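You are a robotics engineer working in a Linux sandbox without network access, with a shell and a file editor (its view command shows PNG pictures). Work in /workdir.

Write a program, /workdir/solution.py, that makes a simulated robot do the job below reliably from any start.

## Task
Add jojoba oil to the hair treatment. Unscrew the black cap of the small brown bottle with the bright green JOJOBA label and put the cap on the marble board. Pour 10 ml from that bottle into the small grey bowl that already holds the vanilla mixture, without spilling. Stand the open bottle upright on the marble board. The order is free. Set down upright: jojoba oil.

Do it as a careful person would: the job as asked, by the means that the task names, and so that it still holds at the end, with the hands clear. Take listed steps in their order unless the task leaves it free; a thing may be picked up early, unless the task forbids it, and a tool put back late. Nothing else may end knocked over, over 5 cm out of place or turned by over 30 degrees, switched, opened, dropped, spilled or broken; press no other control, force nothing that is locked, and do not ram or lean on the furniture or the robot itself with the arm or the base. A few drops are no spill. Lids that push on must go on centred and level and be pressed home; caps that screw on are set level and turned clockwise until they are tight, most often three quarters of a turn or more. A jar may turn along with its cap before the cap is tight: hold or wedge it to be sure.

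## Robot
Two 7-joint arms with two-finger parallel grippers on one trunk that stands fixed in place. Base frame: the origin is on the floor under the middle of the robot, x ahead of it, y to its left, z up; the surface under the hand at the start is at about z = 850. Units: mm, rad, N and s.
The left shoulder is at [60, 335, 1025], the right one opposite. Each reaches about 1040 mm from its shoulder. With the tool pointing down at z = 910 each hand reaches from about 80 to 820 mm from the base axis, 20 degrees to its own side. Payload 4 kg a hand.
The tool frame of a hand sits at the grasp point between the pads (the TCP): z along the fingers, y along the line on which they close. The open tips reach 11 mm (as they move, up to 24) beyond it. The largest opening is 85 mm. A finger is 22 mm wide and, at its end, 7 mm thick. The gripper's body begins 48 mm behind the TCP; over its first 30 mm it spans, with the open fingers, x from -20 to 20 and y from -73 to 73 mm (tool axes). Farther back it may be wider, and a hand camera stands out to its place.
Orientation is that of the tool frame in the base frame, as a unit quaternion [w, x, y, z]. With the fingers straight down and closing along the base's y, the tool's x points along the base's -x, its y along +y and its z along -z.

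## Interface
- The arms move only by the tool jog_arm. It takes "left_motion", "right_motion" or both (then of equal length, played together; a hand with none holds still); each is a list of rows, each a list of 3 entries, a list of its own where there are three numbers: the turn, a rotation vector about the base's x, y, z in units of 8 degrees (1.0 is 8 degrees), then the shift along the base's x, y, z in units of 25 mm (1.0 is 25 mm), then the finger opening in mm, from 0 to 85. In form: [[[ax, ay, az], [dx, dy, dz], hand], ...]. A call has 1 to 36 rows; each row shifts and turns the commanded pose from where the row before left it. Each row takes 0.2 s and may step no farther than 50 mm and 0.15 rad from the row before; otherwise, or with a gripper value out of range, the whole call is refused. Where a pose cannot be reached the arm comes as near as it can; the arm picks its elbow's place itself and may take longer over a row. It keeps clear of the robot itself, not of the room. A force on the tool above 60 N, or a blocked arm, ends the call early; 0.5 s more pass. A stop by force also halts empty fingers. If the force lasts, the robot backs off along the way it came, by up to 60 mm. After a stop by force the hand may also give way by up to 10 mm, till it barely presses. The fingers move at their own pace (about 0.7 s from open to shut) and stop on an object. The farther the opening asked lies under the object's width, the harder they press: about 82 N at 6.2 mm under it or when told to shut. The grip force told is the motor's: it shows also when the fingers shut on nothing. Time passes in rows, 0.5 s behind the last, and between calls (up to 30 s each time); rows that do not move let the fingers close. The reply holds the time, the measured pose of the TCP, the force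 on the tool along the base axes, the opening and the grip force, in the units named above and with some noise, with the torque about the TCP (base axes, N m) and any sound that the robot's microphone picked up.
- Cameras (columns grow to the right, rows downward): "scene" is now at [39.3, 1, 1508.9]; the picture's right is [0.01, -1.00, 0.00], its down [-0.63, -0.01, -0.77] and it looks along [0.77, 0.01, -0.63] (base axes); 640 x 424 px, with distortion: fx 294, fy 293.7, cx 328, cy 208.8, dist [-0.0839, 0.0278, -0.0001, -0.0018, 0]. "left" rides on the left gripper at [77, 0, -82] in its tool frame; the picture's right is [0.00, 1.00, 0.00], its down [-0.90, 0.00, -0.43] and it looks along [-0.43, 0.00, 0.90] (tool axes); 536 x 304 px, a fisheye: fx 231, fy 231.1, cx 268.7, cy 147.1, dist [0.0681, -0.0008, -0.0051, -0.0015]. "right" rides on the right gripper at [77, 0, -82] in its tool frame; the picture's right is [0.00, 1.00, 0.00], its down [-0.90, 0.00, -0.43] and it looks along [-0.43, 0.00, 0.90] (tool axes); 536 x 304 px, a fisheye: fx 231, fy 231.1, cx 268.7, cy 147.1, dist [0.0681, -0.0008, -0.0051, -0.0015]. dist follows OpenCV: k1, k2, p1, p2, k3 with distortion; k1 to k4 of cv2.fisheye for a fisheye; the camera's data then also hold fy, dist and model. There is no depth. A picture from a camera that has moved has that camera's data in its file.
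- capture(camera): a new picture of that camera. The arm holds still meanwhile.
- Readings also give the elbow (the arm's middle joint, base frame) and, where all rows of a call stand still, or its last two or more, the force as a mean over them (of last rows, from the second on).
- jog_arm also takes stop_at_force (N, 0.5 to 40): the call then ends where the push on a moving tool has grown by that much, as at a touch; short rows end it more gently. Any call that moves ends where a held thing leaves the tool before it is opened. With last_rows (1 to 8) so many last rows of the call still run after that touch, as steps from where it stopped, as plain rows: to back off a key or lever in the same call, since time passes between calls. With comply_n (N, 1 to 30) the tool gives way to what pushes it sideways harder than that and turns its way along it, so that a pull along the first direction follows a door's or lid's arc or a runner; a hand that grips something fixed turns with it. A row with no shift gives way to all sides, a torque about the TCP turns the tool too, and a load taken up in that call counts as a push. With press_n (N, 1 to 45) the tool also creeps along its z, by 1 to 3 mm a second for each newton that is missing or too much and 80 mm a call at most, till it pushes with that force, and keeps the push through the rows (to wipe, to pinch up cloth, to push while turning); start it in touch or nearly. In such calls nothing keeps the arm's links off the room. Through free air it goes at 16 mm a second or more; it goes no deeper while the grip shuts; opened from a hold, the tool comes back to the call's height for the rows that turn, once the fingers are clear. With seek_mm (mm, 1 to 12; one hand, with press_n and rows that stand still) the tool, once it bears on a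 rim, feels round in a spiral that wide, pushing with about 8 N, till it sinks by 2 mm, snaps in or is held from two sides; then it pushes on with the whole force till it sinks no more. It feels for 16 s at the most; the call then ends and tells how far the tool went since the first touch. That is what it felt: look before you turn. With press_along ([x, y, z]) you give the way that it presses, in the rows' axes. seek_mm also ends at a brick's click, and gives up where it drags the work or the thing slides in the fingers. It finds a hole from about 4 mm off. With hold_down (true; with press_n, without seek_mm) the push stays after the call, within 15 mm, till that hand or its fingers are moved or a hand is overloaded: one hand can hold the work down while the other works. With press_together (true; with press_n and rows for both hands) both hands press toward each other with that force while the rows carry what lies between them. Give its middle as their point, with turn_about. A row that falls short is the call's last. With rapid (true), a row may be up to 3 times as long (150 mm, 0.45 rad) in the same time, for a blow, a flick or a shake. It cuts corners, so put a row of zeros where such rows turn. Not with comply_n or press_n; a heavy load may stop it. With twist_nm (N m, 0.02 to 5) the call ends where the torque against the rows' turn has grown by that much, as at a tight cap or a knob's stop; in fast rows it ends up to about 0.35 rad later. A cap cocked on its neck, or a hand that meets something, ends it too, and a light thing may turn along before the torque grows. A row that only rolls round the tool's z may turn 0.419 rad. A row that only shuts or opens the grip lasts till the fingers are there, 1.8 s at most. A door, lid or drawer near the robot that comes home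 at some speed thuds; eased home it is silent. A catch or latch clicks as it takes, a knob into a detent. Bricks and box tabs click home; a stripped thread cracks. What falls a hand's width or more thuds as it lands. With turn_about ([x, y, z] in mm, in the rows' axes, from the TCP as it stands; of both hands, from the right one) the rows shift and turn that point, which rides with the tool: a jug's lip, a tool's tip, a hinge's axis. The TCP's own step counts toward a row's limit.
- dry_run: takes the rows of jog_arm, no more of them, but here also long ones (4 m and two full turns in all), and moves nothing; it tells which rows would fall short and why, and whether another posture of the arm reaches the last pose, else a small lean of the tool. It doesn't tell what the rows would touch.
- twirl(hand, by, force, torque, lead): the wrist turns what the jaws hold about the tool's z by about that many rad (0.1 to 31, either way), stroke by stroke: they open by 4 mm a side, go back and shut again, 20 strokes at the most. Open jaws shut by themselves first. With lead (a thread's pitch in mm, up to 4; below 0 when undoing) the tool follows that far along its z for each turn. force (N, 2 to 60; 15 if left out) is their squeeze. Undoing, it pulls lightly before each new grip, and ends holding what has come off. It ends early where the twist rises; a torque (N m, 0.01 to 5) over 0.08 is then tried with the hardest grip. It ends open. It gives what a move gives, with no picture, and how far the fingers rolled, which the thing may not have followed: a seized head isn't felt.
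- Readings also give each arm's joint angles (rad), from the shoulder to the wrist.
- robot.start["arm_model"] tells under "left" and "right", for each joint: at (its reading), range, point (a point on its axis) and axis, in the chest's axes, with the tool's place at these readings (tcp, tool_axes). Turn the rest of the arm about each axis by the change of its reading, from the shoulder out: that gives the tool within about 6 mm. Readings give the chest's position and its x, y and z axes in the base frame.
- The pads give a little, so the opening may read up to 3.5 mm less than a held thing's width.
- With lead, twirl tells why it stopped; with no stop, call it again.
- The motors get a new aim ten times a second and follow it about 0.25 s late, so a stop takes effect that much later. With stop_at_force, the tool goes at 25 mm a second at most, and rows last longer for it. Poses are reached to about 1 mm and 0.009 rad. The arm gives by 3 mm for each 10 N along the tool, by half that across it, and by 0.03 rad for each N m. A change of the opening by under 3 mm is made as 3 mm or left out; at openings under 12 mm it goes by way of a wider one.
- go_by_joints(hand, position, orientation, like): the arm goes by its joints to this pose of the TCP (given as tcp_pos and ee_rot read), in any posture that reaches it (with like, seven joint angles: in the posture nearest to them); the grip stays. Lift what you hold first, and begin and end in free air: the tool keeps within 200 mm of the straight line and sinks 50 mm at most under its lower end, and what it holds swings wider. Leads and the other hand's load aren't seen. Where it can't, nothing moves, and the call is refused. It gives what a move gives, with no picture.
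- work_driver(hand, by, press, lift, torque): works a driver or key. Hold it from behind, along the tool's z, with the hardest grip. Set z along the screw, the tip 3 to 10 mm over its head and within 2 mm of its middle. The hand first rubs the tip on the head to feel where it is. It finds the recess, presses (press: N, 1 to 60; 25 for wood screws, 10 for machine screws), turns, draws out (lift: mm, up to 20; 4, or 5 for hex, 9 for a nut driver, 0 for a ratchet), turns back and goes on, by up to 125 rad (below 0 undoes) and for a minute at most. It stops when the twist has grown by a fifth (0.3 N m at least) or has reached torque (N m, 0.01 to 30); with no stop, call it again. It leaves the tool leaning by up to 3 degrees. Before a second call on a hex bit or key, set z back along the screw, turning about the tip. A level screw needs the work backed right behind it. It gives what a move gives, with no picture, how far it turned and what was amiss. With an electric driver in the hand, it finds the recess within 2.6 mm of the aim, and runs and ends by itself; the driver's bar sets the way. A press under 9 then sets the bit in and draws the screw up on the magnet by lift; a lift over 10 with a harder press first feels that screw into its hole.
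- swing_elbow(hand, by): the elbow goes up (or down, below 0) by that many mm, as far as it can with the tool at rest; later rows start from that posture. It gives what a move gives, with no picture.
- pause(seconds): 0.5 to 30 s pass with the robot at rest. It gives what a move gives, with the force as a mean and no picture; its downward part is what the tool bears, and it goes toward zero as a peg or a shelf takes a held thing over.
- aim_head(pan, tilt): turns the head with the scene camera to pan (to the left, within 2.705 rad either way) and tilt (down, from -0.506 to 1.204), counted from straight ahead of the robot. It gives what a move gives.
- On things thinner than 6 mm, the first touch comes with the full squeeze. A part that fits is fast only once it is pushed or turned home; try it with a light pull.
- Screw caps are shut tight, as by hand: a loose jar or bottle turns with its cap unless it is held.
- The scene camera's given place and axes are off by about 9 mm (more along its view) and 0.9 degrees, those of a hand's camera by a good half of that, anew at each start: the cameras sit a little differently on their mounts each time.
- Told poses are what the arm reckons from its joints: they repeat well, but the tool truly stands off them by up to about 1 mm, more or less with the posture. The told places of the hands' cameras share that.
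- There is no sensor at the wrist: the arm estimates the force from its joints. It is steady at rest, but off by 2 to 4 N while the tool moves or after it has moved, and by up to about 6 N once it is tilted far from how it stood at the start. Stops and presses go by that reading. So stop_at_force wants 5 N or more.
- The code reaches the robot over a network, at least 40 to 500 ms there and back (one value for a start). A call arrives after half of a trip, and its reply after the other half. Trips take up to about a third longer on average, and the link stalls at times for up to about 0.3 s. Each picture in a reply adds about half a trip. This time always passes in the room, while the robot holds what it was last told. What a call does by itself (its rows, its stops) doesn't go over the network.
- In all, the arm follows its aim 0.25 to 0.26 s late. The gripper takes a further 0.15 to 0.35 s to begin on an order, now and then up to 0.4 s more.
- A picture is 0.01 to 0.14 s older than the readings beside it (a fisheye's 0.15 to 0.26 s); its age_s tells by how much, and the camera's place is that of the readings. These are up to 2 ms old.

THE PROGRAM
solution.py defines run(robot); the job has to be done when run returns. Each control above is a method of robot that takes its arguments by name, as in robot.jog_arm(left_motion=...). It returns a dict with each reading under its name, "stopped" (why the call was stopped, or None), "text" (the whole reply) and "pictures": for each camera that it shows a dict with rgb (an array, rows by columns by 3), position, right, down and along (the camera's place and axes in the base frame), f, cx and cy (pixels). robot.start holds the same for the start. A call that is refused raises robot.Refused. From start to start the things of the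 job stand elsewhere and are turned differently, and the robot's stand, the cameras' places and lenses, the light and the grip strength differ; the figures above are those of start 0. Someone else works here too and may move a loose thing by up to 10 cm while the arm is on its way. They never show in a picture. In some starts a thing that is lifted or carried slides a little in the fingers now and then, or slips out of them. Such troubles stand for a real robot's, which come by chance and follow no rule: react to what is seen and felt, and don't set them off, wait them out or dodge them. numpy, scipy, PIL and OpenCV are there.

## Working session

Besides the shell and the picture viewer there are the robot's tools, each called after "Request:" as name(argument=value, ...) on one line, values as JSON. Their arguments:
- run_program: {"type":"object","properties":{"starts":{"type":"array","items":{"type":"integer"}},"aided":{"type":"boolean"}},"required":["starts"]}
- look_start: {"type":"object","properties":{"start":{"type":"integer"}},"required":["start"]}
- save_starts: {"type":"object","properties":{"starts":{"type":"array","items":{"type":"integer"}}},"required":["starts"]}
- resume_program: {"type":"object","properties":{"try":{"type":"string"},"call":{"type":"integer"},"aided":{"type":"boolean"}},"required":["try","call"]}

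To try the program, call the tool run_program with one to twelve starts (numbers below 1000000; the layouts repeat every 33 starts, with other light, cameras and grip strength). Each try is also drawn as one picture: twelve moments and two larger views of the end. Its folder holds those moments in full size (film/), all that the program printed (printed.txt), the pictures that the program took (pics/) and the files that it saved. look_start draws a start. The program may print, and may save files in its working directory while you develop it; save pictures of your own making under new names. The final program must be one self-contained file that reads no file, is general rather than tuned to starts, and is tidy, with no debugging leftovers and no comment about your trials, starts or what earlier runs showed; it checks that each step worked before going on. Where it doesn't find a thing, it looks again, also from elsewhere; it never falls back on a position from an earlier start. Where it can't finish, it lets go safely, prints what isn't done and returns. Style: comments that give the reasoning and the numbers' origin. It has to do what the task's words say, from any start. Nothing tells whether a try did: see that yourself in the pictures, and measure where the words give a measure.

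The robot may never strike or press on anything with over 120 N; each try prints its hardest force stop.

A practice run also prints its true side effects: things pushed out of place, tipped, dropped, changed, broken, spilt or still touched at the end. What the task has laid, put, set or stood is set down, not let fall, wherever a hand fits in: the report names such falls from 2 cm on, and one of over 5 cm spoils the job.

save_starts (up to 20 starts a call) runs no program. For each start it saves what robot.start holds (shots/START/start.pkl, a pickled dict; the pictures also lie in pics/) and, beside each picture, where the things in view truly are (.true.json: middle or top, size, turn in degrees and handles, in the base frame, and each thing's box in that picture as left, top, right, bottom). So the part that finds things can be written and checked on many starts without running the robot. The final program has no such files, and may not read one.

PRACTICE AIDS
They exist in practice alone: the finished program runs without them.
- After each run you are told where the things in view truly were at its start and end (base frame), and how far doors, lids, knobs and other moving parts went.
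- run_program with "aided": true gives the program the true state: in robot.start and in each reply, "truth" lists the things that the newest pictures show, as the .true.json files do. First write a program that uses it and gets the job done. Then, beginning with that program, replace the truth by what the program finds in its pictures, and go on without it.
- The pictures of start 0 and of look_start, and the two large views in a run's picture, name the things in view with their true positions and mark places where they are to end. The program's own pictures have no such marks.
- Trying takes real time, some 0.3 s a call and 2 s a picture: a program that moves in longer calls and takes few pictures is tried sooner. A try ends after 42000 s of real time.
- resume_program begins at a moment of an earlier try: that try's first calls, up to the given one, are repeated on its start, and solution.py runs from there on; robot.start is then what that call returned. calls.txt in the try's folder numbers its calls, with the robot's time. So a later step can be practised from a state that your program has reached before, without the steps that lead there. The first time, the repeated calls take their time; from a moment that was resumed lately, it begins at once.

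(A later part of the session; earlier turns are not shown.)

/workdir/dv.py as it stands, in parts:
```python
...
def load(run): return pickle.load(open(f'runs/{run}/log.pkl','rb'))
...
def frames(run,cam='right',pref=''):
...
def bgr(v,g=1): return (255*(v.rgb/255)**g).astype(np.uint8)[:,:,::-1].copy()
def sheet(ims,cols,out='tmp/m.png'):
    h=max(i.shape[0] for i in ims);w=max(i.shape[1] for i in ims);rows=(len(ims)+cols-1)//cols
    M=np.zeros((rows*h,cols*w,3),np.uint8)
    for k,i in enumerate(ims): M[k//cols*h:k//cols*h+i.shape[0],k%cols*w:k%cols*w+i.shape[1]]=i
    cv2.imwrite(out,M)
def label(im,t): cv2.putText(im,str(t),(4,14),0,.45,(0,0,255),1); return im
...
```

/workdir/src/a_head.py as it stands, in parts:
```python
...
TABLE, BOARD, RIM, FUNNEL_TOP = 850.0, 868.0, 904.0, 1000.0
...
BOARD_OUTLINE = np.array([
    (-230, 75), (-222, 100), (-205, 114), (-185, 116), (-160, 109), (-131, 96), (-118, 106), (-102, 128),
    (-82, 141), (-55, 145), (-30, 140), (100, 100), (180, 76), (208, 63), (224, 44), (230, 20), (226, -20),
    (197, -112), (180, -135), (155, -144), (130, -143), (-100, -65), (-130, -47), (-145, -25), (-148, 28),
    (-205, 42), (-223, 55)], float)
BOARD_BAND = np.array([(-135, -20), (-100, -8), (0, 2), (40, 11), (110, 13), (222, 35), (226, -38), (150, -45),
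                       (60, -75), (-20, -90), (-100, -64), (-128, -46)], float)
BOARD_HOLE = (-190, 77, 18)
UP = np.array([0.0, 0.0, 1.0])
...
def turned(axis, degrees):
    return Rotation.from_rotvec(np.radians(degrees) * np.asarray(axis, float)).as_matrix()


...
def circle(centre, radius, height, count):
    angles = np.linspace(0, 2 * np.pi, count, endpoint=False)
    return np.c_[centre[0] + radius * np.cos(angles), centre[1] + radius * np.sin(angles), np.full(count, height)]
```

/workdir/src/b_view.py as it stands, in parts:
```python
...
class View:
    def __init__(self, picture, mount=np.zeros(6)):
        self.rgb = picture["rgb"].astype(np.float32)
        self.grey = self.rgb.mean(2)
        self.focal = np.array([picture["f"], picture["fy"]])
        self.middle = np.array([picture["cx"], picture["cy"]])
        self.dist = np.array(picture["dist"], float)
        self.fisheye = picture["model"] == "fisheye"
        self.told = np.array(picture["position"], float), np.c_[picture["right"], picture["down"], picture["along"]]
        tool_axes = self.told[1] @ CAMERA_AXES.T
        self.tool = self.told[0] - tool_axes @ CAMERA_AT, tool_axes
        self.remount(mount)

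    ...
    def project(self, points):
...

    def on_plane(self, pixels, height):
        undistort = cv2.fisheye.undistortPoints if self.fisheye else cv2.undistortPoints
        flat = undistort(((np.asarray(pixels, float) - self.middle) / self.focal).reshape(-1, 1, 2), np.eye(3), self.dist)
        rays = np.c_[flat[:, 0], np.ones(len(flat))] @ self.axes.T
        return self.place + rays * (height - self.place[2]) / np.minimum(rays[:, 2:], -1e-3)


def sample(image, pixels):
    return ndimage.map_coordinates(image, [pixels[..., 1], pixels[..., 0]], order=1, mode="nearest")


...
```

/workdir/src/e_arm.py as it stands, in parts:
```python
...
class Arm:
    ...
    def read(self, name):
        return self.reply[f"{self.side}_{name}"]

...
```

```bash
cd /workdir; cat src/f_job.py src/z_dev.py dv.py
```

```text
PITCH = 20.0
SIDE_GRIP = 34 * UP - 8 * facing(0, PITCH)[:, 2], facing(0, PITCH)
LEFT_REST = np.array([430.0, 360, 1150]), facing(-50, 90)
RIGHT_REST = np.array([500.0, -170, 1200]), facing(0, 45)
RIGHT_POSTURE = [1.0, 0.3, -0.3, 1.6, -1.2, -1.0, 0.7]
TILTS = np.array([0, 15, 30, 45, 55, 65, 75, 85, 95, 105.0])


def looking_at(target, heading, pitch, distance):
    axes = facing(heading, pitch)
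    return target - distance * axes @ CAMERA_AXES[:, 2] - axes @ CAMERA_AT, axes


class Pour:
    def __init__(self, job, heading, side, heights):
        self.job, self.heading, self.side, self.heights = job, heading, side, heights
        straight = bearing(job.bowl - SHOULDER["right"][:2])
        self.upright_heading = np.clip(heading, straight - 55, straight + 55)

    def pose(self, tilt, height=None):
        height = np.interp(tilt, TILTS, self.heights) if height is None else height
        heading = np.interp(tilt, (0, 55), (self.upright_heading, self.heading))
        toward = level(heading + self.side)
        tilted = turned(np.cross(UP, toward), tilt)
        lip = np.r_[self.job.bowl, RIM + height] - 8 * toward
        return self.job.holding(lip - tilted @ (BOTTLE_TOP * UP + LIP_RADIUS * toward), heading, tilted)


class Job:
    def __init__(self, robot):
        self.robot = robot
        self.left, self.right = Arm(robot, "left"), Arm(robot, "right")
        self.grip = SIDE_GRIP
        self.board = self.bowl = self.funnel = self.bottle = self.cap = None
        self.opened = self.dosed = self.stood = False

    def holding(self, foot, heading, tilted=np.eye(3)):
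        axes = tilted @ turned(UP, heading)
        return foot + axes @ self.grip[0], axes @ self.grip[1]

    def held_points(self):
        return np.vstack([hand_points(34), (BOTTLE_POINTS - self.grip[0]) @ self.grip[1]])

    def obstacles(self):
        things = [self.board, bowl_at(self.bowl), funnel_at(self.funnel)]
        return things + ([cap_at(self.cap)] if self.cap is not None else [])

    def route(self, arm, end, points, obstacles, lift):
        """Up, across and down to `end`: the lowest such way that keeps 15 mm from everything, or None."""
        rises = range(0, 201, 25)
        for first, last in sorted(((a, b) for a in rises for b in rises), key=sum):
            way = [shifted(arm.aim, (lift + first) * UP), shifted(end, last * UP)]
            poses = [way[0], *between(*way, 15, 4)]
            if arm.reaches(poses) and clearance(poses, points, obstacles) >= 15:
                return [*way, end]
        return None

    def survey(self):
        self.left.go(LEFT_REST, step=40, turn=8)
        self.right.swing_to(RIGHT_REST, RIGHT_POSTURE)
        self.robot.capture(camera="scene")
        view = self.right.look()
        self.board = find_board(view)
        target = self.board.centre
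        self.right.go(looking_at(target, bearing(target - SHOULDER["right"]) / 2, 50, 380), step=40)
        view = self.right.look()
        self.board, self.bowl, self.funnel = find_board(view), find_bowl(view), find_funnel(view)
        self.bottle = find_bottle(view)

    def take_bottle(self):
        right = self.right
        for heading in (10, 25, 0, 40, -15, 55):
            near = shifted(self.holding(self.bottle, heading), 20 * UP - 70 * level(heading))
            far = shifted(near, 170 * UP - 20 * level(heading))
            way = [far, near, self.holding(self.bottle, heading)]
            if clearance(along(far, way, 20, 5), hand_points(85), self.obstacles()) >= 15 and right.can_follow(way):
                break
        right.go(far, step=40)
        self.bottle = find_bottle(right.look())
        for _ in range(4):
            right.go(shifted(self.holding(self.bottle, heading), 20 * UP - 70 * level(heading)))
            was, self.bottle = self.bottle, find_bottle(right.look())
            if np.linalg.norm(self.bottle - was) < 8:
                break
        right.go(self.holding(self.bottle, heading), step=12)
        right.look()
        width = right.grip(0)
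        if not 29 < width < 37:
            raise Trouble("the bottle is not in the fingers")
        self.heading, right.holds = heading, True
        self.bottle = find_bottle(right.look())

    def unscrew(self):
        left, axes = self.left, facing(self.heading - 50, 90)
        left.opening = 40
        left.go((self.bottle + 200 * UP, axes), step=40)
        left.go((self.bottle + 95 * UP, axes), step=15)
        for _ in range(12):
            left.reply = self.robot.twirl(hand="left", by=-1.75, lead=-3, force=30, torque=1.5)
            left.aim = left.pose()
            if "come off" in (left.reply["stopped"] or ""):
                break
            left.grip(34)
            left.go((left.aim[0], axes), turn=22)
        else:
            raise Trouble("the cap does not come off")
        left.opening, left.holds, self.opened = left.read("gripper_width") - 5, True, True
        left.go(shifted(left.aim, 35 * UP), step=8)
        left.go((left.aim[0], axes), turn=10)
        self.right.look()

    def cap_places(self):
        points, things = np.vstack([hand_points(50), CAP_POINTS]), self.obstacles() + [bottle_at(self.bottle)]
        plans = []
        for spot, free in zip(*self.board.spots()):
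            for pitch in (90, 80, 70, 62, 56, 50, 46):
                for aside in (0, -30, 30):
                    axes = facing(bearing(spot - SHOULDER["left"]) + aside, pitch)
                    pose = spot - 25 * axes[:, 2] + 11.3 * np.cos(np.radians(pitch)) * UP, axes
                    if self.left.reaches([pose, shifted(pose, 30 * UP)]):
                        room = min(clearance([pose], points, things), 25)
                        plans.append((room + 0.3 * pitch + 0.3 * min(free, 40) - 0.05 * abs(aside) - 0.03 * np.linalg.norm(spot - self.bottle), spot, pose))
        return sorted(plans, key=lambda plan: -plan[0])

    def put_cap(self):
        left = self.left
        points, things = np.vstack([hand_points(23), CAP_POINTS]), self.obstacles() + [bottle_at(self.bottle)]
        for _, spot, pose in self.cap_places()[:20]:
            way = self.route(left, shifted(pose, 30 * UP), points, things, 0)
            if way and left.can_follow([*way, pose]):
                break
        left.go(*way)
        left.look()
        left.go(shifted(pose, 8 * UP), step=10)
        left.go(shifted(pose, -6 * UP), step=1, stop_at_force=6)
        left.grip(50)
        self.cap, left.holds = spot, False
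        left.go(shifted(pose, -60 * pose[1][:, 2]), step=15)
        left.opening = 85
        left.go(shifted(pose, -170 * pose[1][:, 2]))
        left.look()
        left.go(LEFT_REST, step=40)

    def pours(self):
        points, plans = self.held_points(), []
        for side in (65, -65):
            pour = Pour(self, 0, side, np.zeros(len(TILTS)))
            low = np.array([next(h for h in range(20, 200, 2) if clearance([pour.pose(tilt, h)], points, [bowl_at(self.bowl)]) >= 7
                                 and placed([pour.pose(tilt, h)], points)[:, 2].min() >= BOARD + 36) for tilt in TILTS], float)
            swing = bearing(pour.pose(88)[1][:, 2])
            for aside in range(-80, 81, 5):
                pour = Pour(self, bearing(self.bowl - SHOULDER["right"][:2]) + aside - swing, side, low.copy())
                others = [funnel_at(self.funnel)]
                for i in np.flatnonzero(TILTS < 55):
                    pour.heights[i] = next((h for h in low[i] + np.arange(0, 150, 10)
                                            if clearance([pour.pose(TILTS[i], h)], points, others) >= 20), low[i] + 150)
                pour.heights = np.maximum.accumulate(pour.heights[::-1])[::-1]
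                poses = [pour.pose(tilt) for tilt in np.arange(0, 106, 5)]
                room = clearance(poses, points, others)
                if self.right.reaches(poses) and room >= 8:
                    plans.append((min(room, 35) - 0.15 * abs(aside) - 0.05 * pour.heights[0], pour)); pour.room = room
        return [pour for _, pour in sorted(plans, key=lambda plan: -plan[0])]

    def pour(self):
        right = self.right
        for pour in self.pours():
            way = self.route(right, pour.pose(0), self.held_points(), self.obstacles(), 60)
            if way and right.can_follow(way + [pour.pose(tilt) for tilt in TILTS]):
                break
        else:
            raise Trouble("no way to pour")
        print("pour", round(pour.heading), pour.side)
        right.go(way[0], step=10)
        right.look()
        right.go(*way[1:], step=20, turn=4)
        right.look()
        right.go(*[pour.pose(tilt) for tilt in (15, 30, 45)], step=15, turn=4)
        self.bowl = find_bowl(right.look())
        tilt, onset = 60, None
        while tilt < 105:
            right.go(pour.pose(tilt), step=10, turn=2)
            right.go(*[pour.pose(tilt)] * (2 if onset is None else 8))
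            view = right.look()
            if onset is None and is_wet(view, self.bowl):
                onset = tilt
                print("onset", onset)
            if onset is not None and tilt >= onset + 9:
                break
            tilt += 5 if tilt < 70 and onset is None else 1.5
        right.go(*[pour.pose(t) for t in np.arange(tilt, 54, -5)], pour.pose(55), step=15, turn=3)
        right.look()
        right.go(*[pour.pose(t) for t in (45, 30, 15, 0)], step=15, turn=4)
        right.look()
        self.dosed = True

    def bottle_places(self):
        plans, things = [], self.obstacles()
        for spot, free in zip(*self.board.spots()):
            for aside in range(-75, 76, 15):
                heading = bearing(spot - SHOULDER["right"]) + aside
                pose = self.holding(spot, heading)
                away = shifted(pose, 30 * UP - 50 * level(heading))
                if self.right.reaches([pose, away, shifted(pose, 100 * UP)]):
                    room = min(clearance([pose], self.held_points(), things), clearance([pose, away], hand_points(60), things))
                    plans.append((min(room, 22) + 0.1 * min(free, 50) - 0.05 * abs(aside), spot, heading, room))
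        return sorted(plans, key=lambda plan: -plan[0])

    def put_bottle(self):
        right = self.right
        for _, spot, heading, room in self.bottle_places()[:20]:
            pose = self.holding(spot, heading)
            way = self.route(right, shifted(pose, 40 * UP), self.held_points(), self.obstacles(), 10)
            if way and right.can_follow([*way, pose]):
                break
        right.go(*way, step=20, turn=4)
        right.look()
        right.go(shifted(pose, 10 * UP), step=10)
        right.go(shifted(pose, -8 * UP), step=1, stop_at_force=6)
        self.let_go_of_bottle()
        right.look()
        self.stood = True

    def let_go_of_bottle(self):
        right = self.right
        pose = right.aim
        right.grip(60)
        right.holds = False
        right.go(shifted(pose, 30 * UP - 50 * level(bearing(pose[1][:, 2]))), step=10)
        right.opening = 85
        right.go(shifted(right.aim, 130 * UP))

    def take_cap(self):
        left = self.left
        if self.right.holds:
            self.right.look()
            self.let_go_of_bottle()
            self.right.look()
        self.right.go(RIGHT_REST, step=40)
        self.right.look()
        self.robot.capture(camera="scene")
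        left.go(looking_at(self.bottle, -40, 70, 300), step=40)
        view = left.look()
        cap, self.bottle = find_cap(view), find_bottle(view)
        print("cap at", cap, TRUTH["bottle cap"])
        if cap[2] > BOARD + 20:
            self.opened = False
            left.go(LEFT_REST, step=40)
            return
        things, plans = self.obstacles() + [bottle_at(self.bottle)], []
        for pitch in (90, 75, 60):
            for aside in range(-90, 91, 15):
                axes = facing(bearing(cap - SHOULDER["left"]) + aside, pitch)
                pose = cap - 26 * axes[:, 2] + 11.3 * np.cos(np.radians(pitch)) * UP, axes
                if left.reaches([pose, shifted(pose, 30 * UP)]):
                    plans.append((min(clearance([pose], hand_points(45), things), 20) + 0.3 * pitch - 0.05 * abs(aside), pose))
        pose = max(plans, key=lambda plan: plan[0])[1]
        left.go(shifted(pose, -120 * pose[1][:, 2]))
        left.look()
        left.opening = 45
        left.go(shifted(pose, -40 * pose[1][:, 2]))
        left.go(pose, step=8)
        print("cap width", left.grip(0))
        left.holds = True
        left.go(shifted(pose, 40 * UP), step=8)

    def regroup(self):
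        for arm, rest in ((self.left, LEFT_REST), (self.right, RIGHT_REST)):
            if arm.holds and arm.read("gripper_width") < 8:
                arm.holds = False
                arm.look()
                arm.grip(85)
                arm.look()
                arm.go(shifted(arm.aim, -50 * arm.aim[1][:, 2] + 100 * UP))
                view = arm.look()
                if arm is self.left:
                    arm.go(rest, step=40)
                else:
                    self.bottle = find_bottle(view)

    def next_step(self):
        if self.opened and self.cap is None:
            return self.put_cap if self.left.holds else self.take_cap
        if self.stood:
            return None
        if not self.right.holds:
            return self.take_bottle
        return self.unscrew if not self.opened else self.pour if not self.dosed else self.put_bottle

    def work(self):
        self.survey()
        for _ in range(14):
            step = self.next_step()
            if step is None:
                break
            try:
                step()
            except Trouble as trouble:
                print(step.__name__, trouble)
                self.regroup()
        self.right.go(looking_at(self.board.centre, bearing(self.board.centre - SHOULDER["right"]) / 2, 50, 380), step=40)
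        self.right.look()


def run(robot):
    Job(robot).work()


import pickle as _pickle, traceback as _tb, sys as _sys
class _Logged:
    def __init__(s, robot):
        s._r = robot; s.start = robot.start; s.Refused = robot.Refused; s.log = [("start", "", {}, robot.start)]; s.where = None
        if "_note" in globals(): _note(robot.start)
    def __getattr__(s, name):
        def call(**k):
            f = _sys._getframe(1); names = []
            while f:
                if f.f_code.co_name not in ("go", "grip", "look", "can_follow", "swing_to", "work", "run", "<module>", "<genexpr>", "<listcomp>", "<lambda>") and f.f_code.co_filename == _sys._getframe(0).f_code.co_filename: names.append(f"{f.f_code.co_name}:{f.f_lineno}")
                f = f.f_back
            tag = "<".join(names)
            r = getattr(s._r, name)(**k); s.log.append((name, tag, k, r))
            if "_note" in globals(): _note(r)
            extra = [l for l in r["text"].split("\n") if ("short" in l or not l.startswith(("left", "right", "chest", "head", "clock"))) and name != "capture" and not l.startswith(("stopped: None", "fingers rolled", "strokes", "stopped: it has come off")) and "as much as was asked" not in l]
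            h = "left" if "left_motion" in k or k.get("hand") == "left" else "right"
            if name in ("jog_arm", "twirl", "go_by_joints") and (extra or VERBOSE):
                print(len(s.log) - 1, name, tag, h, "t", r["clock"], r[h + "_tcp_pos"], "w", r[h + "_gripper_width"], "q", np.round(r[h + "_joint angles"], 1).tolist(), str(extra)[:150])
            elif name == "dry_run" and "short" in r["text"]: print(len(s.log) - 1, "dry", tag, r["text"][:300])
            return r
        return call
VERBOSE = False
_run = run
def run(robot):
    r = _Logged(robot)
    try: _run(r)
    except Exception: print(_tb.format_exc())
    finally: _pickle.dump(s_log(r), open("log.pkl", "wb"))
def s_log(r): return r.log
import pickle,numpy as np,cv2,functools,glob,json
exec(open('src/a_head.py').read()); exec(open('src/b_view.py').read())
@functools.lru_cache(None)
def load(run): return pickle.load(open(f'runs/{run}/log.pkl','rb'))
@functools.lru_cache(None)
def mount(run,h): return fit_mount(View(load(run)[0][3]['pictures'][h]))[0] if h!='scene' else np.zeros(6)
def frames(run,cam='right',pref=''):
    out=[]; last=None; T={}
    for i,(name,tag,k,r) in enumerate(load(run)):
        if 'left_tcp_pos' in r: last=r
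        for t in r.get('truth') or []:
            if t['name']=='bottle cap' and (t['size'][0]>24 or t['centre'][1]>250): continue
            T[t['name']]=t
        if name=='capture' and k['camera']==cam and tag.startswith(pref):
            v=View(r['pictures'][cam],mount(run,cam)); v.i,v.tag,v.last,v.T,v.run=i,tag,last,dict(T),run; v.fresh=[t['name'] for t in r.get('truth') or []]; out.append(v)
    return out
def bgr(v,g=1): return (255*(v.rgb/255)**g).astype(np.uint8)[:,:,::-1].copy()
def sheet(ims,cols,out='tmp/m.png'):
    h=max(i.shape[0] for i in ims);w=max(i.shape[1] for i in ims);rows=(len(ims)+cols-1)//cols
    M=np.zeros((rows*h,cols*w,3),np.uint8)
    for k,i in enumerate(ims): M[k//cols*h:k//cols*h+i.shape[0],k%cols*w:k%cols*w+i.shape[1]]=i
    cv2.imwrite(out,M)
def label(im,t): cv2.putText(im,str(t),(4,14),0,.45,(0,0,255),1); return im
def dots(im,uv,c=(0,0,255),s=1,o=(0,0)):
    for u in np.reshape(uv,(-1,2)):
        if np.isfinite(u).all() and abs(u).max()<5000: cv2.circle(im,(int((u[0]-o[0]+.5)*s),int((u[1]-o[1]+.5)*s)),1,c,-1)
    return im
def inhand(v):
    t=v.T['jojoba oil bottle']; return ((np.array(t['centre'])-v.tool[0])@v.tool[1]).round(1),t['tilt']
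```

```bash
cd /workdir; ls runs; cat t8.py; cat t12.py; cat t13.py; python -c "
exec(open('dv.py').read())
import os
r=sorted(os.listdir('runs'))[-1]; print(r)
for i,(n,t,k,x) in enumerate(load(r)): print(i,n,t,k.get('camera',''), x.get('clock'))
"
```

```text
003_start13
004_start0
005_start0
006_start0
007_start0
008_start17
009_start11
010_start11
011_start1
011_start12
011_start14
012_start0
012_start10
012_start12
012_start13
012_start2
012_start3
012_start4
012_start5
012_start6
012_start7
012_start8
012_start9
from dv import *
def ring(c,r,z,n=72):
    a=np.linspace(0,2*np.pi,n,endpoint=False); d=np.c_[np.cos(a),np.sin(a),0*a]
    return np.array([c[0],c[1],z])+np.asarray(r,float)[...,None,None]*d,d
def radial_edges(v,im,c,r,z,reach,sig=.6):
    t=np.arange(r-reach-2,r+reach+2.01,.2); P,d=ring(c,t,z); uv=v.project(P); prof=at(im,uv)
    g=ndimage.gaussian_filter1d(prof,sig/.2,axis=0,order=1)/.2
    i=np.argmax(g[10:-10],0)+10; k=np.arange(len(d)); e=uv[i,k]
    inside=(e[:,0]>3)&(e[:,0]<532)&(e[:,1]>3)&(e[:,1]<300)
    return e,g[i,k]*inside
def circle(P,x0):
    r=least_squares(lambda x:np.hypot(P[:,0]-x[0],P[:,1]-x[1])-x[2],x0,loss='cauchy',f_scale=.4); return r.x,r.fun
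def rim(v,c):
    x=np.r_[c,35.]
    for reach in(3,1.5):
        e,g=radial_edges(v,np.log(v.grey+10),x[:2],x[2],903,reach); ok=g>.04
        x,f=circle(v.on_plane(e[ok],903),x)
    return x,(abs(f)<.7).sum()
def puddle(v,c,z,r0):
    rgb=v.rgb; y=-( (rgb[...,0]+rgb[...,1])/2-rgb[...,2])
    x=np.r_[c,r0]
    for reach in(7,3,2):
        e,g=radial_edges(v,y,x[:2],x[2],z,reach); ok=(g>3)&(np.hypot(*(v.on_plane(e,903)[:,:2]-c).T)<32.5)
        x,f=circle(v.on_plane(e[ok],z),x)
    return x,e[ok][abs(f)<.8]
if __name__=='__main__':
  for run,W in(('010_start11',(685,-643)),('007_start0',(733,-186))):
    for tag,v,last,T in frames(run,'right',('t','back','wait','high')):
        x,n=rim(v,W); p,e=puddle(v,x[:2],884,23)
        s=least_squares(lambda q:np.hypot(*(v.on_plane(e,q[0])[:,:2]-x[:2]).T)-q[1],[884,23],loss='cauchy',f_scale=.4)
        print(tag,(x-[*W,0]).round(2),n,'|',(p-[*W,0]).round(2),len(e),'| z,r',s.x.round(2),np.median(abs(s.fun)).round(2),'camh',(v.c[2]-904).round())
from dv import *
ims=[]
for run in('011_start14','011_start1'):
    F=[v for v in frames(run) if v.last['right_gripper_width']<40]
    for v in F: print(run[4:],v.i,v.tag,*inhand(v),v.last['right_gripper_width'],v.last['right_elbow'][2]) if v in F[:6]+F[-3:] else 0
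    ims+=[label(cv2.resize(bgr(v,.8)[100:304,170:370],None,fx=1.5,fy=1.5),f'{v.i} {v.tag}') for v in F[:5]+F[-1:]]
sheet(ims,6)
L=load('011_start12'); print(L[-1][3]['text']); print([(l[0],l[3].get('right_tcp_pos')) for l in L[-3:]])
from dv import *
import sys
for run in('012_start9','012_start13'):
    print(run)
    for i,(n,tag,k,r) in enumerate(load(run)):
        if 'left_tcp_pos' in r and (n!='jog_arm' or not tag.startswith('unscrew')):
            print(i,n[:5],tag,'L',np.round(r['left_joint angles'],1),np.round(r['left_elbow']),'R',np.round(r['right_joint angles'],1),np.round(r['right_elbow']))
    print([(v.i,v.tag,v.T['funnel']['centre']) for v in frames(run) if 'funnel' in v.fresh][-3:])
012_start9
0 start   0.0
1 jog_arm survey:378  4.4
2 go_by_joints survey:379  13.7
3 capture survey:380 scene None
4 capture survey:381 right None
5 jog_arm survey:384  16.7
6 capture survey:385 right None
7 dry_run take_bottle:395  None
8 jog_arm take_bottle:397  20.9
9 capture take_bottle:398 right None
10 jog_arm take_bottle:400  23.4
11 capture take_bottle:401 right None
12 jog_arm take_bottle:404  25.9
13 capture take_bottle:405 right None
14 jog_arm take_bottle:406  28.9
15 capture take_bottle:410 right None
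16 jog_arm unscrew:415  32.8
17 jog_arm unscrew:416  35.7
18 twirl unscrew:418  46.7
19 jog_arm unscrew:422  47.7
20 jog_arm unscrew:423  49.8
21 twirl unscrew:418  60.9
22 jog_arm unscrew:422  61.8
23 jog_arm unscrew:423  64.3
24 twirl unscrew:418  75.4
25 jog_arm unscrew:422  76.3
26 jog_arm unscrew:423  78.7
27 twirl unscrew:418  89.8
28 jog_arm unscrew:422  90.7
29 jog_arm unscrew:423  93.2
30 twirl unscrew:418  101.6
31 jog_arm unscrew:427  103.3
32 jog_arm unscrew:428  106.2
33 capture unscrew:429 right None
34 dry_run put_cap:449  None
35 jog_arm put_cap:451  110.4
36 capture put_cap:452 left None
37 jog_arm put_cap:453  112.1
38 jog_arm put_cap:454  115.7
39 jog_arm put_cap:455  117.5
40 jog_arm put_cap:457  119.3
41 jog_arm put_cap:459  121.1
42 dry_run pour:487  None
43 jog_arm pour:492  123.5
44 capture pour:493 right None
45 jog_arm pour:494  127.6
46 dry_run pour:487  None
47 jog_arm pour:492  129.9
48 capture pour:493 right None
49 jog_arm pour:494  132.5
50 dry_run pour:487  None
51 jog_arm pour:492  136.4
52 capture pour:493 right None
53 jog_arm pour:494  138.4
54 dry_run pour:487  None
55 dry_run pour:487  None
56 dry_run pour:487  None
57 dry_run pour:487  None
58 dry_run pour:487  None
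59 dry_run pour:487  None
60 dry_run pour:487  None
61 dry_run pour:487  None
62 dry_run pour:487  None
63 dry_run pour:487  None
64 dry_run pour:487  None
65 dry_run pour:487  None
66 dry_run pour:487  None
67 dry_run pour:487  None
68 dry_run pour:487  None
69 dry_run pour:487  None
70 dry_run pour:487  None
71 dry_run pour:487  None
72 dry_run pour:487  None
73 dry_run pour:487  None
74 dry_run pour:487  None
75 dry_run pour:487  None
76 dry_run pour:487  None
77 dry_run pour:487  None
78 dry_run pour:487  None
79 dry_run pour:487  None
80 dry_run pour:487  None
81 dry_run pour:487  None
82 dry_run pour:487  None
83 dry_run pour:487  None
84 dry_run pour:487  None
85 dry_run pour:487  None
86 dry_run pour:487  None
87 dry_run pour:487  None
88 dry_run pour:487  None
89 dry_run pour:487  None
90 dry_run pour:487  None
91 dry_run pour:487  None
92 dry_run pour:487  None
93 dry_run pour:487  None
94 dry_run pour:487  None
95 dry_run pour:487  None
96 dry_run pour:487  None
97 dry_run pour:487  None
98 dry_run pour:487  None
99 dry_run pour:487  None
100 dry_run pour:487  None
101 dry_run pour:487  None
102 dry_run pour:487  None
103 dry_run pour:487  None
104 dry_run pour:487  None
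105 dry_run pour:487  None
106 dry_run pour:487  None
107 dry_run pour:487  None
108 dry_run pour:487  None
109 dry_run pour:487  None
110 dry_run pour:487  None
111 dry_run pour:487  None
112 dry_run pour:487  None
113 dry_run pour:487  None
114 dry_run pour:487  None
115 dry_run pour:487  None
116 dry_run pour:487  None
117 dry_run pour:487  None
118 dry_run pour:487  None
119 dry_run pour:487  None
120 dry_run pour:487  None
121 dry_run pour:487  None
122 dry_run pour:487  None
123 dry_run pour:487  None
124 dry_run pour:487  None
125 dry_run pour:487  None
126 dry_run pour:487  None
127 dry_run pour:487  None
128 dry_run pour:487  None
129 dry_run pour:487  None
130 dry_run pour:487  None
131 dry_run pour:487  None
132 dry_run pour:487  None
133 dry_run pour:487  None
134 dry_run pour:487  None
135 dry_run pour:487  None
136 dry_run pour:487  None
137 dry_run pour:487  None
138 dry_run pour:487  None
139 dry_run pour:487  None
140 dry_run pour:487  None
141 dry_run pour:487  None
142 dry_run pour:487  None
143 dry_run pour:487  None
144 dry_run pour:487  None
145 dry_run pour:487  None
146 dry_run pour:487  None
147 dry_run pour:487  None
148 dry_run pour:487  None
149 dry_run pour:487  None
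150 dry_run pour:487  None
151 dry_run pour:487  None
152 dry_run pour:487  None
153 dry_run pour:487  None
154 dry_run pour:487  None
155 dry_run pour:487  None
156 dry_run pour:487  None
157 dry_run pour:487  None
158 dry_run pour:487  None
159 dry_run pour:487  None
160 dry_run pour:487  None
161 dry_run pour:487  None
162 dry_run pour:487  None
163 dry_run pour:487  None
164 dry_run pour:487  None
165 dry_run pour:487  None
166 dry_run pour:487  None
167 dry_run pour:487  None
168 dry_run pour:487  None
169 dry_run pour:487  None
170 dry_run pour:487  None
171 dry_run pour:487  None
172 dry_run pour:487  None
173 dry_run pour:487  None
174 dry_run pour:487  None
175 dry_run pour:487  None
176 dry_run pour:487  None
177 dry_run pour:487  None
178 dry_run pour:487  None
179 dry_run pour:487  None
180 dry_run pour:487  None
181 dry_run pour:487  None
182 dry_run pour:487  None
183 dry_run pour:487  None
184 dry_run pour:487  None
185 dry_run pour:487  None
186 dry_run pour:487  None
187 dry_run pour:487  None
188 dry_run pour:487  None
189 dry_run pour:487  None
190 dry_run pour:487  None
191 dry_run pour:487  None
192 dry_run pour:487  None
193 dry_run pour:487  None
194 dry_run pour:487  None
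195 dry_run pour:487  None
196 dry_run pour:487  None
197 dry_run pour:487  None
198 dry_run pour:487  None
199 dry_run pour:487  None
200 dry_run pour:487  None
201 dry_run pour:487  None
202 dry_run pour:487  None
203 dry_run pour:487  None
204 dry_run pour:487  None
205 dry_run pour:487  None
206 dry_run pour:487  None
207 dry_run pour:487  None
208 dry_run pour:487  None
209 dry_run pour:487  None
210 dry_run pour:487  None
211 dry_run pour:487  None
212 dry_run pour:487  None
213 dry_run pour:487  None
214 dry_run pour:487  None
215 dry_run pour:487  None
216 dry_run pour:487  None
217 dry_run pour:487  None
218 dry_run pour:487  None
219 dry_run pour:487  None
220 dry_run pour:487  None
221 dry_run pour:487  None
222 dry_run pour:487  None
223 dry_run pour:487  None
224 dry_run pour:487  None
225 dry_run pour:487  None
226 dry_run pour:487  None
227 dry_run pour:487  None
228 dry_run pour:487  None
229 dry_run pour:487  None
230 dry_run pour:487  None
231 dry_run pour:487  None
232 dry_run pour:487  None
233 dry_run pour:487  None
234 dry_run pour:487  None
235 dry_run pour:487  None
236 dry_run pour:487  None
237 dry_run pour:487  None
238 dry_run pour:487  None
239 dry_run pour:487  None
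240 dry_run pour:487  None
241 dry_run pour:487  None
242 dry_run pour:487  None
243 dry_run pour:487  None
244 dry_run pour:487  None
245 dry_run pour:487  None
246 dry_run pour:487  None
247 dry_run pour:487  None
248 dry_run pour:487  None
249 dry_run pour:487  None
250 dry_run pour:487  None
251 dry_run pour:487  None
252 dry_run pour:487  None
253 dry_run pour:487  None
254 dry_run pour:487  None
255 dry_run pour:487  None
256 dry_run pour:487  None
257 dry_run pour:487  None
258 dry_run pour:487  None
259 dry_run pour:487  None
260 dry_run pour:487  None
261 dry_run pour:487  None
262 dry_run pour:487  None
263 dry_run pour:487  None
264 dry_run pour:487  None
265 dry_run pour:487  None
266 dry_run pour:487  None
267 dry_run pour:487  None
268 dry_run pour:487  None
269 dry_run pour:487  None
270 dry_run pour:487  None
271 dry_run pour:487  None
272 dry_run pour:487  None
273 dry_run pour:487  None
274 dry_run pour:487  None
275 dry_run pour:487  None
276 dry_run pour:487  None
277 dry_run pour:487  None
278 dry_run pour:487  None
279 dry_run pour:487  None
280 dry_run pour:487  None
281 dry_run pour:487  None
282 dry_run pour:487  None
283 dry_run pour:487  None
284 dry_run pour:487  None
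285 dry_run pour:487  None
286 dry_run pour:487  None
287 dry_run pour:487  None
288 dry_run pour:487  None
289 dry_run pour:487  None
290 dry_run pour:487  None
291 dry_run pour:487  None
292 dry_run pour:487  None
293 dry_run pour:487  None
294 dry_run pour:487  None
295 dry_run pour:487  None
296 dry_run pour:487  None
297 dry_run pour:487  None
298 dry_run pour:487  None
299 dry_run pour:487  None
300 dry_run pour:487  None
301 dry_run pour:487  None
302 dry_run pour:487  None
303 dry_run pour:487  None
304 dry_run pour:487  None
305 dry_run pour:487  None
306 dry_run pour:487  None
307 dry_run pour:487  None
308 dry_run pour:487  None
309 dry_run pour:487  None
310 dry_run pour:487  None
311 dry_run pour:487  None
312 dry_run pour:487  None
313 dry_run pour:487  None
314 dry_run pour:487  None
315 dry_run pour:487  None
316 dry_run pour:487  None
317 dry_run pour:487  None
318 dry_run pour:487  None
319 dry_run pour:487  None
320 dry_run pour:487  None
321 dry_run pour:487  None
322 dry_run pour:487  None
323 dry_run pour:487  None
324 dry_run pour:487  None
325 dry_run pour:487  None
326 dry_run pour:487  None
327 dry_run pour:487  None
328 dry_run pour:487  None
329 dry_run pour:487  None
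330 dry_run pour:487  None
331 dry_run pour:487  None
332 dry_run pour:487  None
333 dry_run pour:487  None
334 dry_run pour:487  None
335 dry_run pour:487  None
336 dry_run pour:487  None
337 dry_run pour:487  None
338 dry_run pour:487  None
339 dry_run pour:487  None
340 dry_run pour:487  None
341 dry_run pour:487  None
342 dry_run pour:487  None
343 dry_run pour:487  None
344 dry_run pour:487  None
345 dry_run pour:487  None
346 dry_run pour:487  None
347 dry_run pour:487  None
348 dry_run pour:487  None
349 dry_run pour:487  None
350 dry_run pour:487  None
351 dry_run pour:487  None
352 dry_run pour:487  None
353 dry_run pour:487  None
354 dry_run pour:487  None
355 dry_run pour:487  None
356 dry_run pour:487  None
357 dry_run pour:487  None
358 dry_run pour:487  None
359 dry_run pour:487  None
360 dry_run pour:487  None
361 dry_run pour:487  None
362 dry_run pour:487  None
363 dry_run pour:487  None
364 dry_run pour:487  None
365 dry_run pour:487  None
366 dry_run pour:487  None
367 dry_run pour:487  None
368 dry_run pour:487  None
369 dry_run pour:487  None
370 dry_run pour:487  None
371 dry_run pour:487  None
372 dry_run pour:487  None
373 dry_run pour:487  None
374 dry_run pour:487  None
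375 dry_run pour:487  None
376 dry_run pour:487  None
377 dry_run pour:487  None
378 dry_run pour:487  None
379 dry_run pour:487  None
380 dry_run pour:487  None
381 dry_run pour:487  None
382 dry_run pour:487  None
383 dry_run pour:487  None
384 dry_run pour:487  None
385 dry_run pour:487  None
386 dry_run pour:487  None
387 dry_run pour:487  None
388 dry_run pour:487  None
389 dry_run pour:487  None
390 dry_run pour:487  None
391 dry_run pour:487  None
392 dry_run pour:487  None
393 dry_run pour:487  None
394 dry_run pour:487  None
395 dry_run pour:487  None
396 dry_run pour:487  None
397 dry_run pour:487  None
398 dry_run pour:487  None
399 dry_run pour:487  None
400 dry_run pour:487  None
401 dry_run pour:487  None
402 dry_run pour:487  None
403 dry_run pour:487  None
404 dry_run pour:487  None
405 dry_run pour:487  None
406 dry_run pour:487  None
407 dry_run pour:487  None
408 dry_run pour:487  None
409 dry_run pour:487  None
410 dry_run pour:487  None
411 dry_run pour:487  None
412 dry_run pour:487  None
413 dry_run pour:487  None
414 dry_run pour:487  None
415 dry_run pour:487  None
416 dry_run pour:487  None
417 dry_run pour:487  None
418 dry_run pour:487  None
419 dry_run pour:487  None
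420 dry_run pour:487  None
421 dry_run pour:487  None
422 dry_run pour:487  None
423 dry_run pour:487  None
424 dry_run pour:487  None
425 dry_run pour:487  None
426 dry_run pour:487  None
427 dry_run pour:487  None
428 dry_run pour:487  None
429 dry_run pour:487  None
430 dry_run pour:487  None
431 dry_run pour:487  None
432 dry_run pour:487  None
433 dry_run pour:487  None
434 dry_run pour:487  None
435 dry_run pour:487  None
436 dry_run pour:487  None
437 dry_run pour:487  None
438 dry_run pour:487  None
439 dry_run pour:487  None
440 dry_run pour:487  None
441 dry_run pour:487  None
442 dry_run pour:487  None
443 dry_run pour:487  None
444 dry_run pour:487  None
445 dry_run pour:487  None
446 dry_run pour:487  None
447 dry_run pour:487  None
448 dry_run pour:487  None
449 dry_run pour:487  None
450 dry_run pour:487  None
451 dry_run pour:487  None
452 dry_run pour:487  None
453 dry_run pour:487  None
454 dry_run pour:487  None
455 dry_run pour:487  None
456 dry_run pour:487  None
457 dry_run pour:487  None
458 dry_run pour:487  None
459 dry_run pour:487  None
460 dry_run pour:487  None
461 dry_run pour:487  None
462 jog_arm   243.5
```

```bash
cd /workdir; cat > t14.py <<'E'
from dv import *
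import sys
run=sys.argv[1]
F=frames(run)+frames(run,'left')
F.sort(key=lambda v:v.i)
keep=[v for k,v in enumerate(F) if not(v.tag.startswith('pour') and k%3 and v.tag==F[k-1].tag)]
sheet([label(bgr(v),f'{v.i} {v.tag}') for v in keep[:20]],4)
E
python t14.py 012_start0
```

```text
(no output)
```

View /workdir/tmp/m.png

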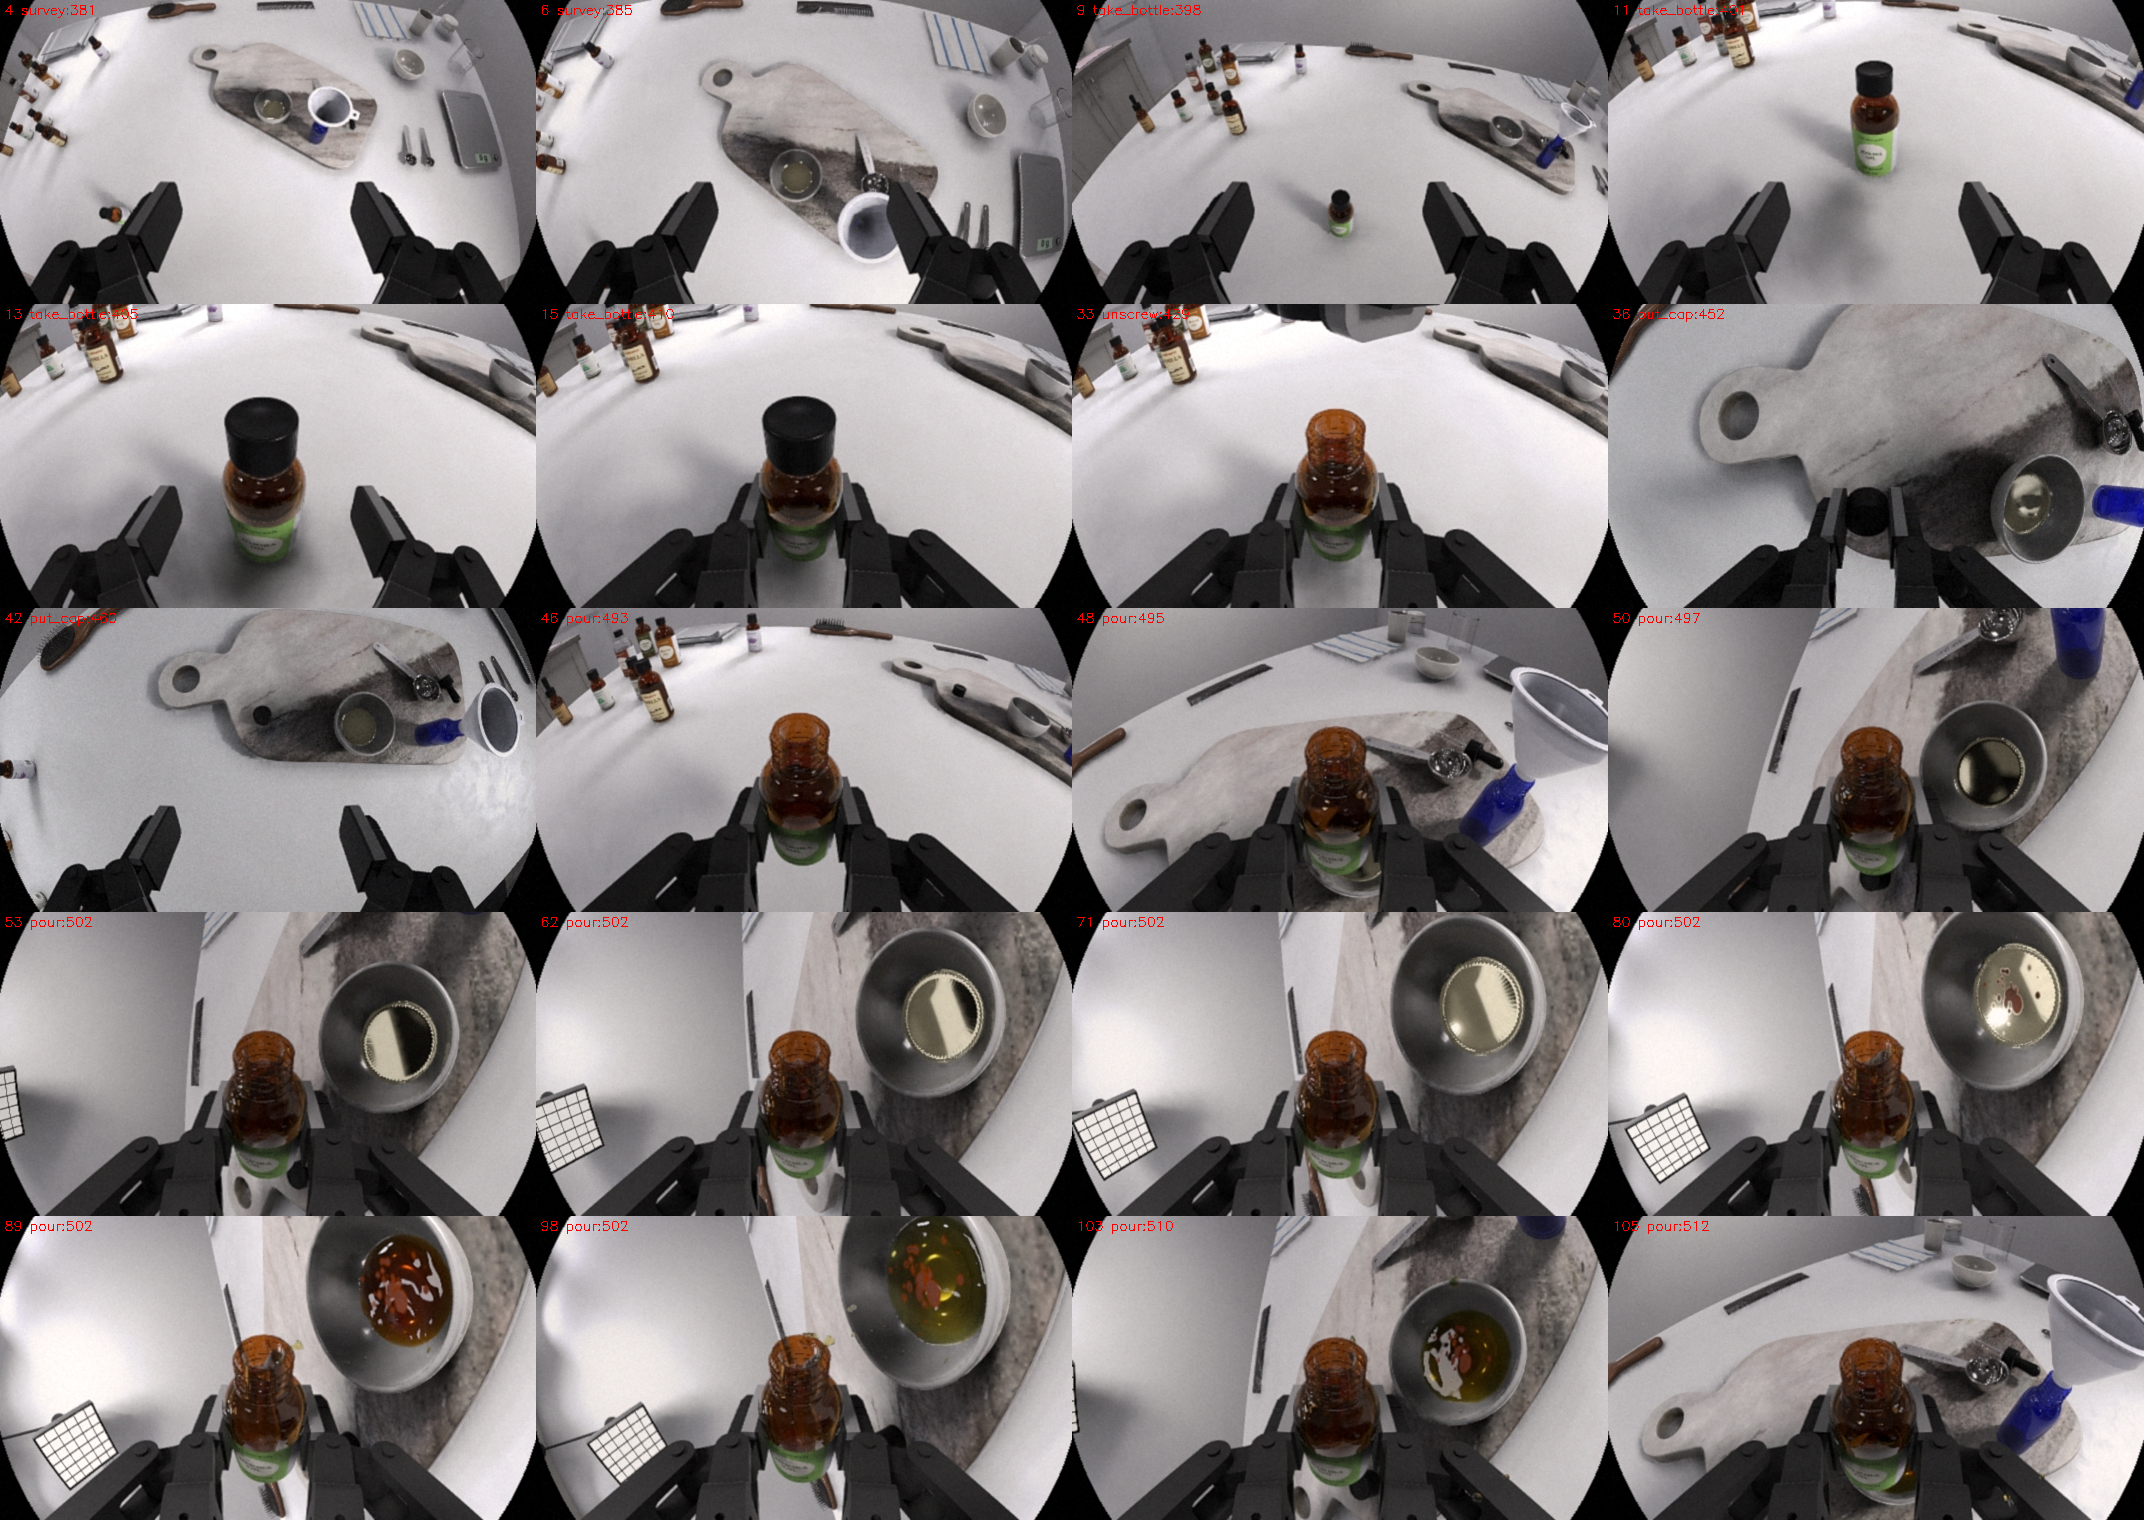

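```bash
cd /workdir; cat >> dv.py <<'E'

import os
RUNS=[r for r in sorted(os.listdir('runs')) if r[:3] in('011','012')]
def truth0(run):
    T={}
    for n,tag,k,r in load(run):
        for t in r.get('truth') or []: T.setdefault(t['name'],t)
    return T
E
cat > src/c_find.py <<'E'


def grid(centre, half, cell):
    steps = np.arange(-half, half + 1e-6, cell)
    return np.asarray(centre, float) + np.dstack([*np.meshgrid(steps, steps), np.zeros((len(steps),) * 2)])


def slopes(light, seen=1):
    down, across = np.gradient(ndimage.gaussian_filter(light, 1))
    return (np.dstack([across, down]) * (seen / (np.hypot(across, down) + 0.02))[..., None]).astype(np.float32)


def board_pattern(yaw, cell):
    pattern = np.zeros((4 * (2 * 260 // cell + 1),) * 2, np.float32)
    for polygon, light in ((BOARD_OUTLINE, -0.25), (BOARD_BAND, -1.0), (circle(BOARD_HOLE, BOARD_HOLE[2], 0, 16)[:, :2], -0.5)):
        corners = polygon @ turned(UP, yaw)[:2, :2].T * 4 / cell + (len(pattern) - 1) / 2
        cv2.fillPoly(pattern, [corners.round().astype(np.int32)], light)
    return slopes(cv2.resize(pattern, None, fx=0.25, fy=0.25, interpolation=cv2.INTER_AREA))


def find_board(view):
    centre, yaw = np.array([650.0, 0, BOARD]), 0
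    for half, cell, turns in ((900, 5, range(0, 360, 4)), (280, 2, np.arange(-3, 3.1, 0.75))):
        cells = grid(centre, half, cell)
        pixels = view.project(cells)
        plan, best = slopes(sample(view.light, pixels), view.shows(pixels)), []
        for turn in turns:
            pattern = board_pattern(yaw + turn, cell)
            _, score, _, (col, row) = cv2.minMaxLoc(cv2.matchTemplate(plan, pattern, cv2.TM_CCORR))
            best.append((score / (pattern ** 2).sum(), yaw + turn, row + len(pattern) // 2, col + len(pattern) // 2))
        score, yaw, row, col = max(best)
        centre = cells[row, col]
        DBG.append((score, max(b[0] for b in best if abs((b[1] - yaw + 180) % 360 - 180) > 20 or cell == 2)))
    return centre, yaw, score
DBG=[]
E
python - <<'E'
import re
s=open('/workdir/src/b_view.py').read()
s=s.replace("""        self.grey = self.rgb.mean(2)
""","""        self.grey = self.rgb.mean(2)
        self.light = np.log(self.grey + 20)
""")
s=s.replace("""    def on_plane(self""","""    def shows(self, pixels):
        height, width = self.grey.shape
        inside = ((pixels > 3) & (pixels < (width - 4, height - 4))).all(-1)
        return inside & (np.linalg.norm(pixels - self.middle, axis=-1) < (262 if self.fisheye else width))

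    def on_plane(self""")
open('/workdir/src/b_view.py','w').write(s)
E
cat > t15.py <<'E'
from dv import *
exec(open('src/c_find.py').read())
import time
for run in RUNS:
    T=truth0(run)['marble board']; out=[]
    for v in frames(run,'right','survey')+frames(run,'scene','survey'):
        t=time.time(); c,y,s=find_board(v)
        out.append(f"{(c-T['centre'])[:2].round().astype(int)} {(y-T['yaw']+180)%360-180:5.1f} {DBG[-2][0]:.2f}/{DBG[-2][1]:.2f} {s:.2f}")
    print(run[9:].ljust(2),np.round(T['centre'][:2]),round(T['yaw']),' | '.join(out),round(time.time()-t,1))
E
python t15.py
```

```text
1  [ 636. -248.] 22 [14 11]  -2.8 0.51/0.40 0.48 | [13  8]  -2.0 0.55/0.39 0.50 | [-6  5]  -1.2 0.53/0.45 0.49 0.6
12 [ 659. -135.] 179 [9 3]   0.2 0.60/0.43 0.51 | [7 3]   0.2 0.63/0.41 0.53 | [ -6 -17]  -1.2 0.52/0.45 0.45 0.6
14 [956. -97.] -79 [-7  8]  -0.2 0.58/0.39 0.50 | [2 7]   0.5 0.69/0.36 0.59 | [ -34 -124] 177.2 0.47/0.44 0.33 0.6
0  [ 781. -185.] -102 [-3  8]  -0.5 0.63/0.41 0.59 | [-1  3]   0.2 0.67/0.37 0.58 | [20 32]  -0.5 0.51/0.44 0.48 0.7
10 [ 728. -241.] 94 [1 7]   0.2 0.63/0.42 0.58 | [2 4]   0.5 0.60/0.38 0.56 | [-23  16]  -2.0 0.56/0.43 0.50 0.6
12 [ 659. -135.] 179 [7 1]   0.2 0.59/0.43 0.50 | [7 3]   0.2 0.63/0.41 0.54 | [ -6 -17]  -1.2 0.52/0.45 0.45 0.6
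13 [628. -84.] -171 [3 2]   0.5 0.56/0.42 0.52 | [17  6]  -1.0 0.53/0.40 0.48 | [-20  -5]  -1.0 0.57/0.44 0.49 0.7
2  [ 643. -261.] 91 [5 4]   0.2 0.64/0.43 0.59 | [5 4]   0.2 0.58/0.39 0.56 | [-8 19]  -0.5 0.64/0.40 0.60 0.7
3  [ 769. -269.] -13 [1 7]  -3.0 0.59/0.38 0.49 | [9 5]  -3.0 0.62/0.37 0.50 | [105 -71]  27.2 0.57/0.46 0.44 0.7
4  [ 673. -316.] 23 [0 8]  -1.5 0.50/0.36 0.43 | [4 6]  -0.5 0.61/0.39 0.51 | [29 30]  -7.8 0.46/0.44 0.38 0.7
5  [ 621. -217.] 101 [-1  7]   0.8 0.52/0.41 0.53 | [1 5]   0.8 0.57/0.38 0.58 | [-11  41]  -1.8 0.55/0.46 0.51 0.6
6  [ 818. -138.] -94 [ 0 13]  -0.5 0.59/0.36 0.54 | [2 8]  -0.2 0.68/0.40 0.59 | [-4 32]  -0.5 0.48/0.46 0.44 0.6
7  [ 791. -182.] -61 [-8  8]   0.2 0.54/0.40 0.47 | [2 2]  -1.2 0.66/0.38 0.59 | [-55  18]   0.2 0.56/0.47 0.53 0.7
8  [811. -67.] -91 [-4  7]  -0.2 0.63/0.38 0.58 | [1 7]   0.8 0.67/0.41 0.60 | [ 1 26]  -0.2 0.54/0.41 0.46 0.6
9  [ 694. -270.] 24 [1 7]  -1.8 0.52/0.42 0.45 | [4 5]  -0.8 0.55/0.39 0.50 | [ 9 40]  -6.2 0.46/0.44 0.40 0.6
```

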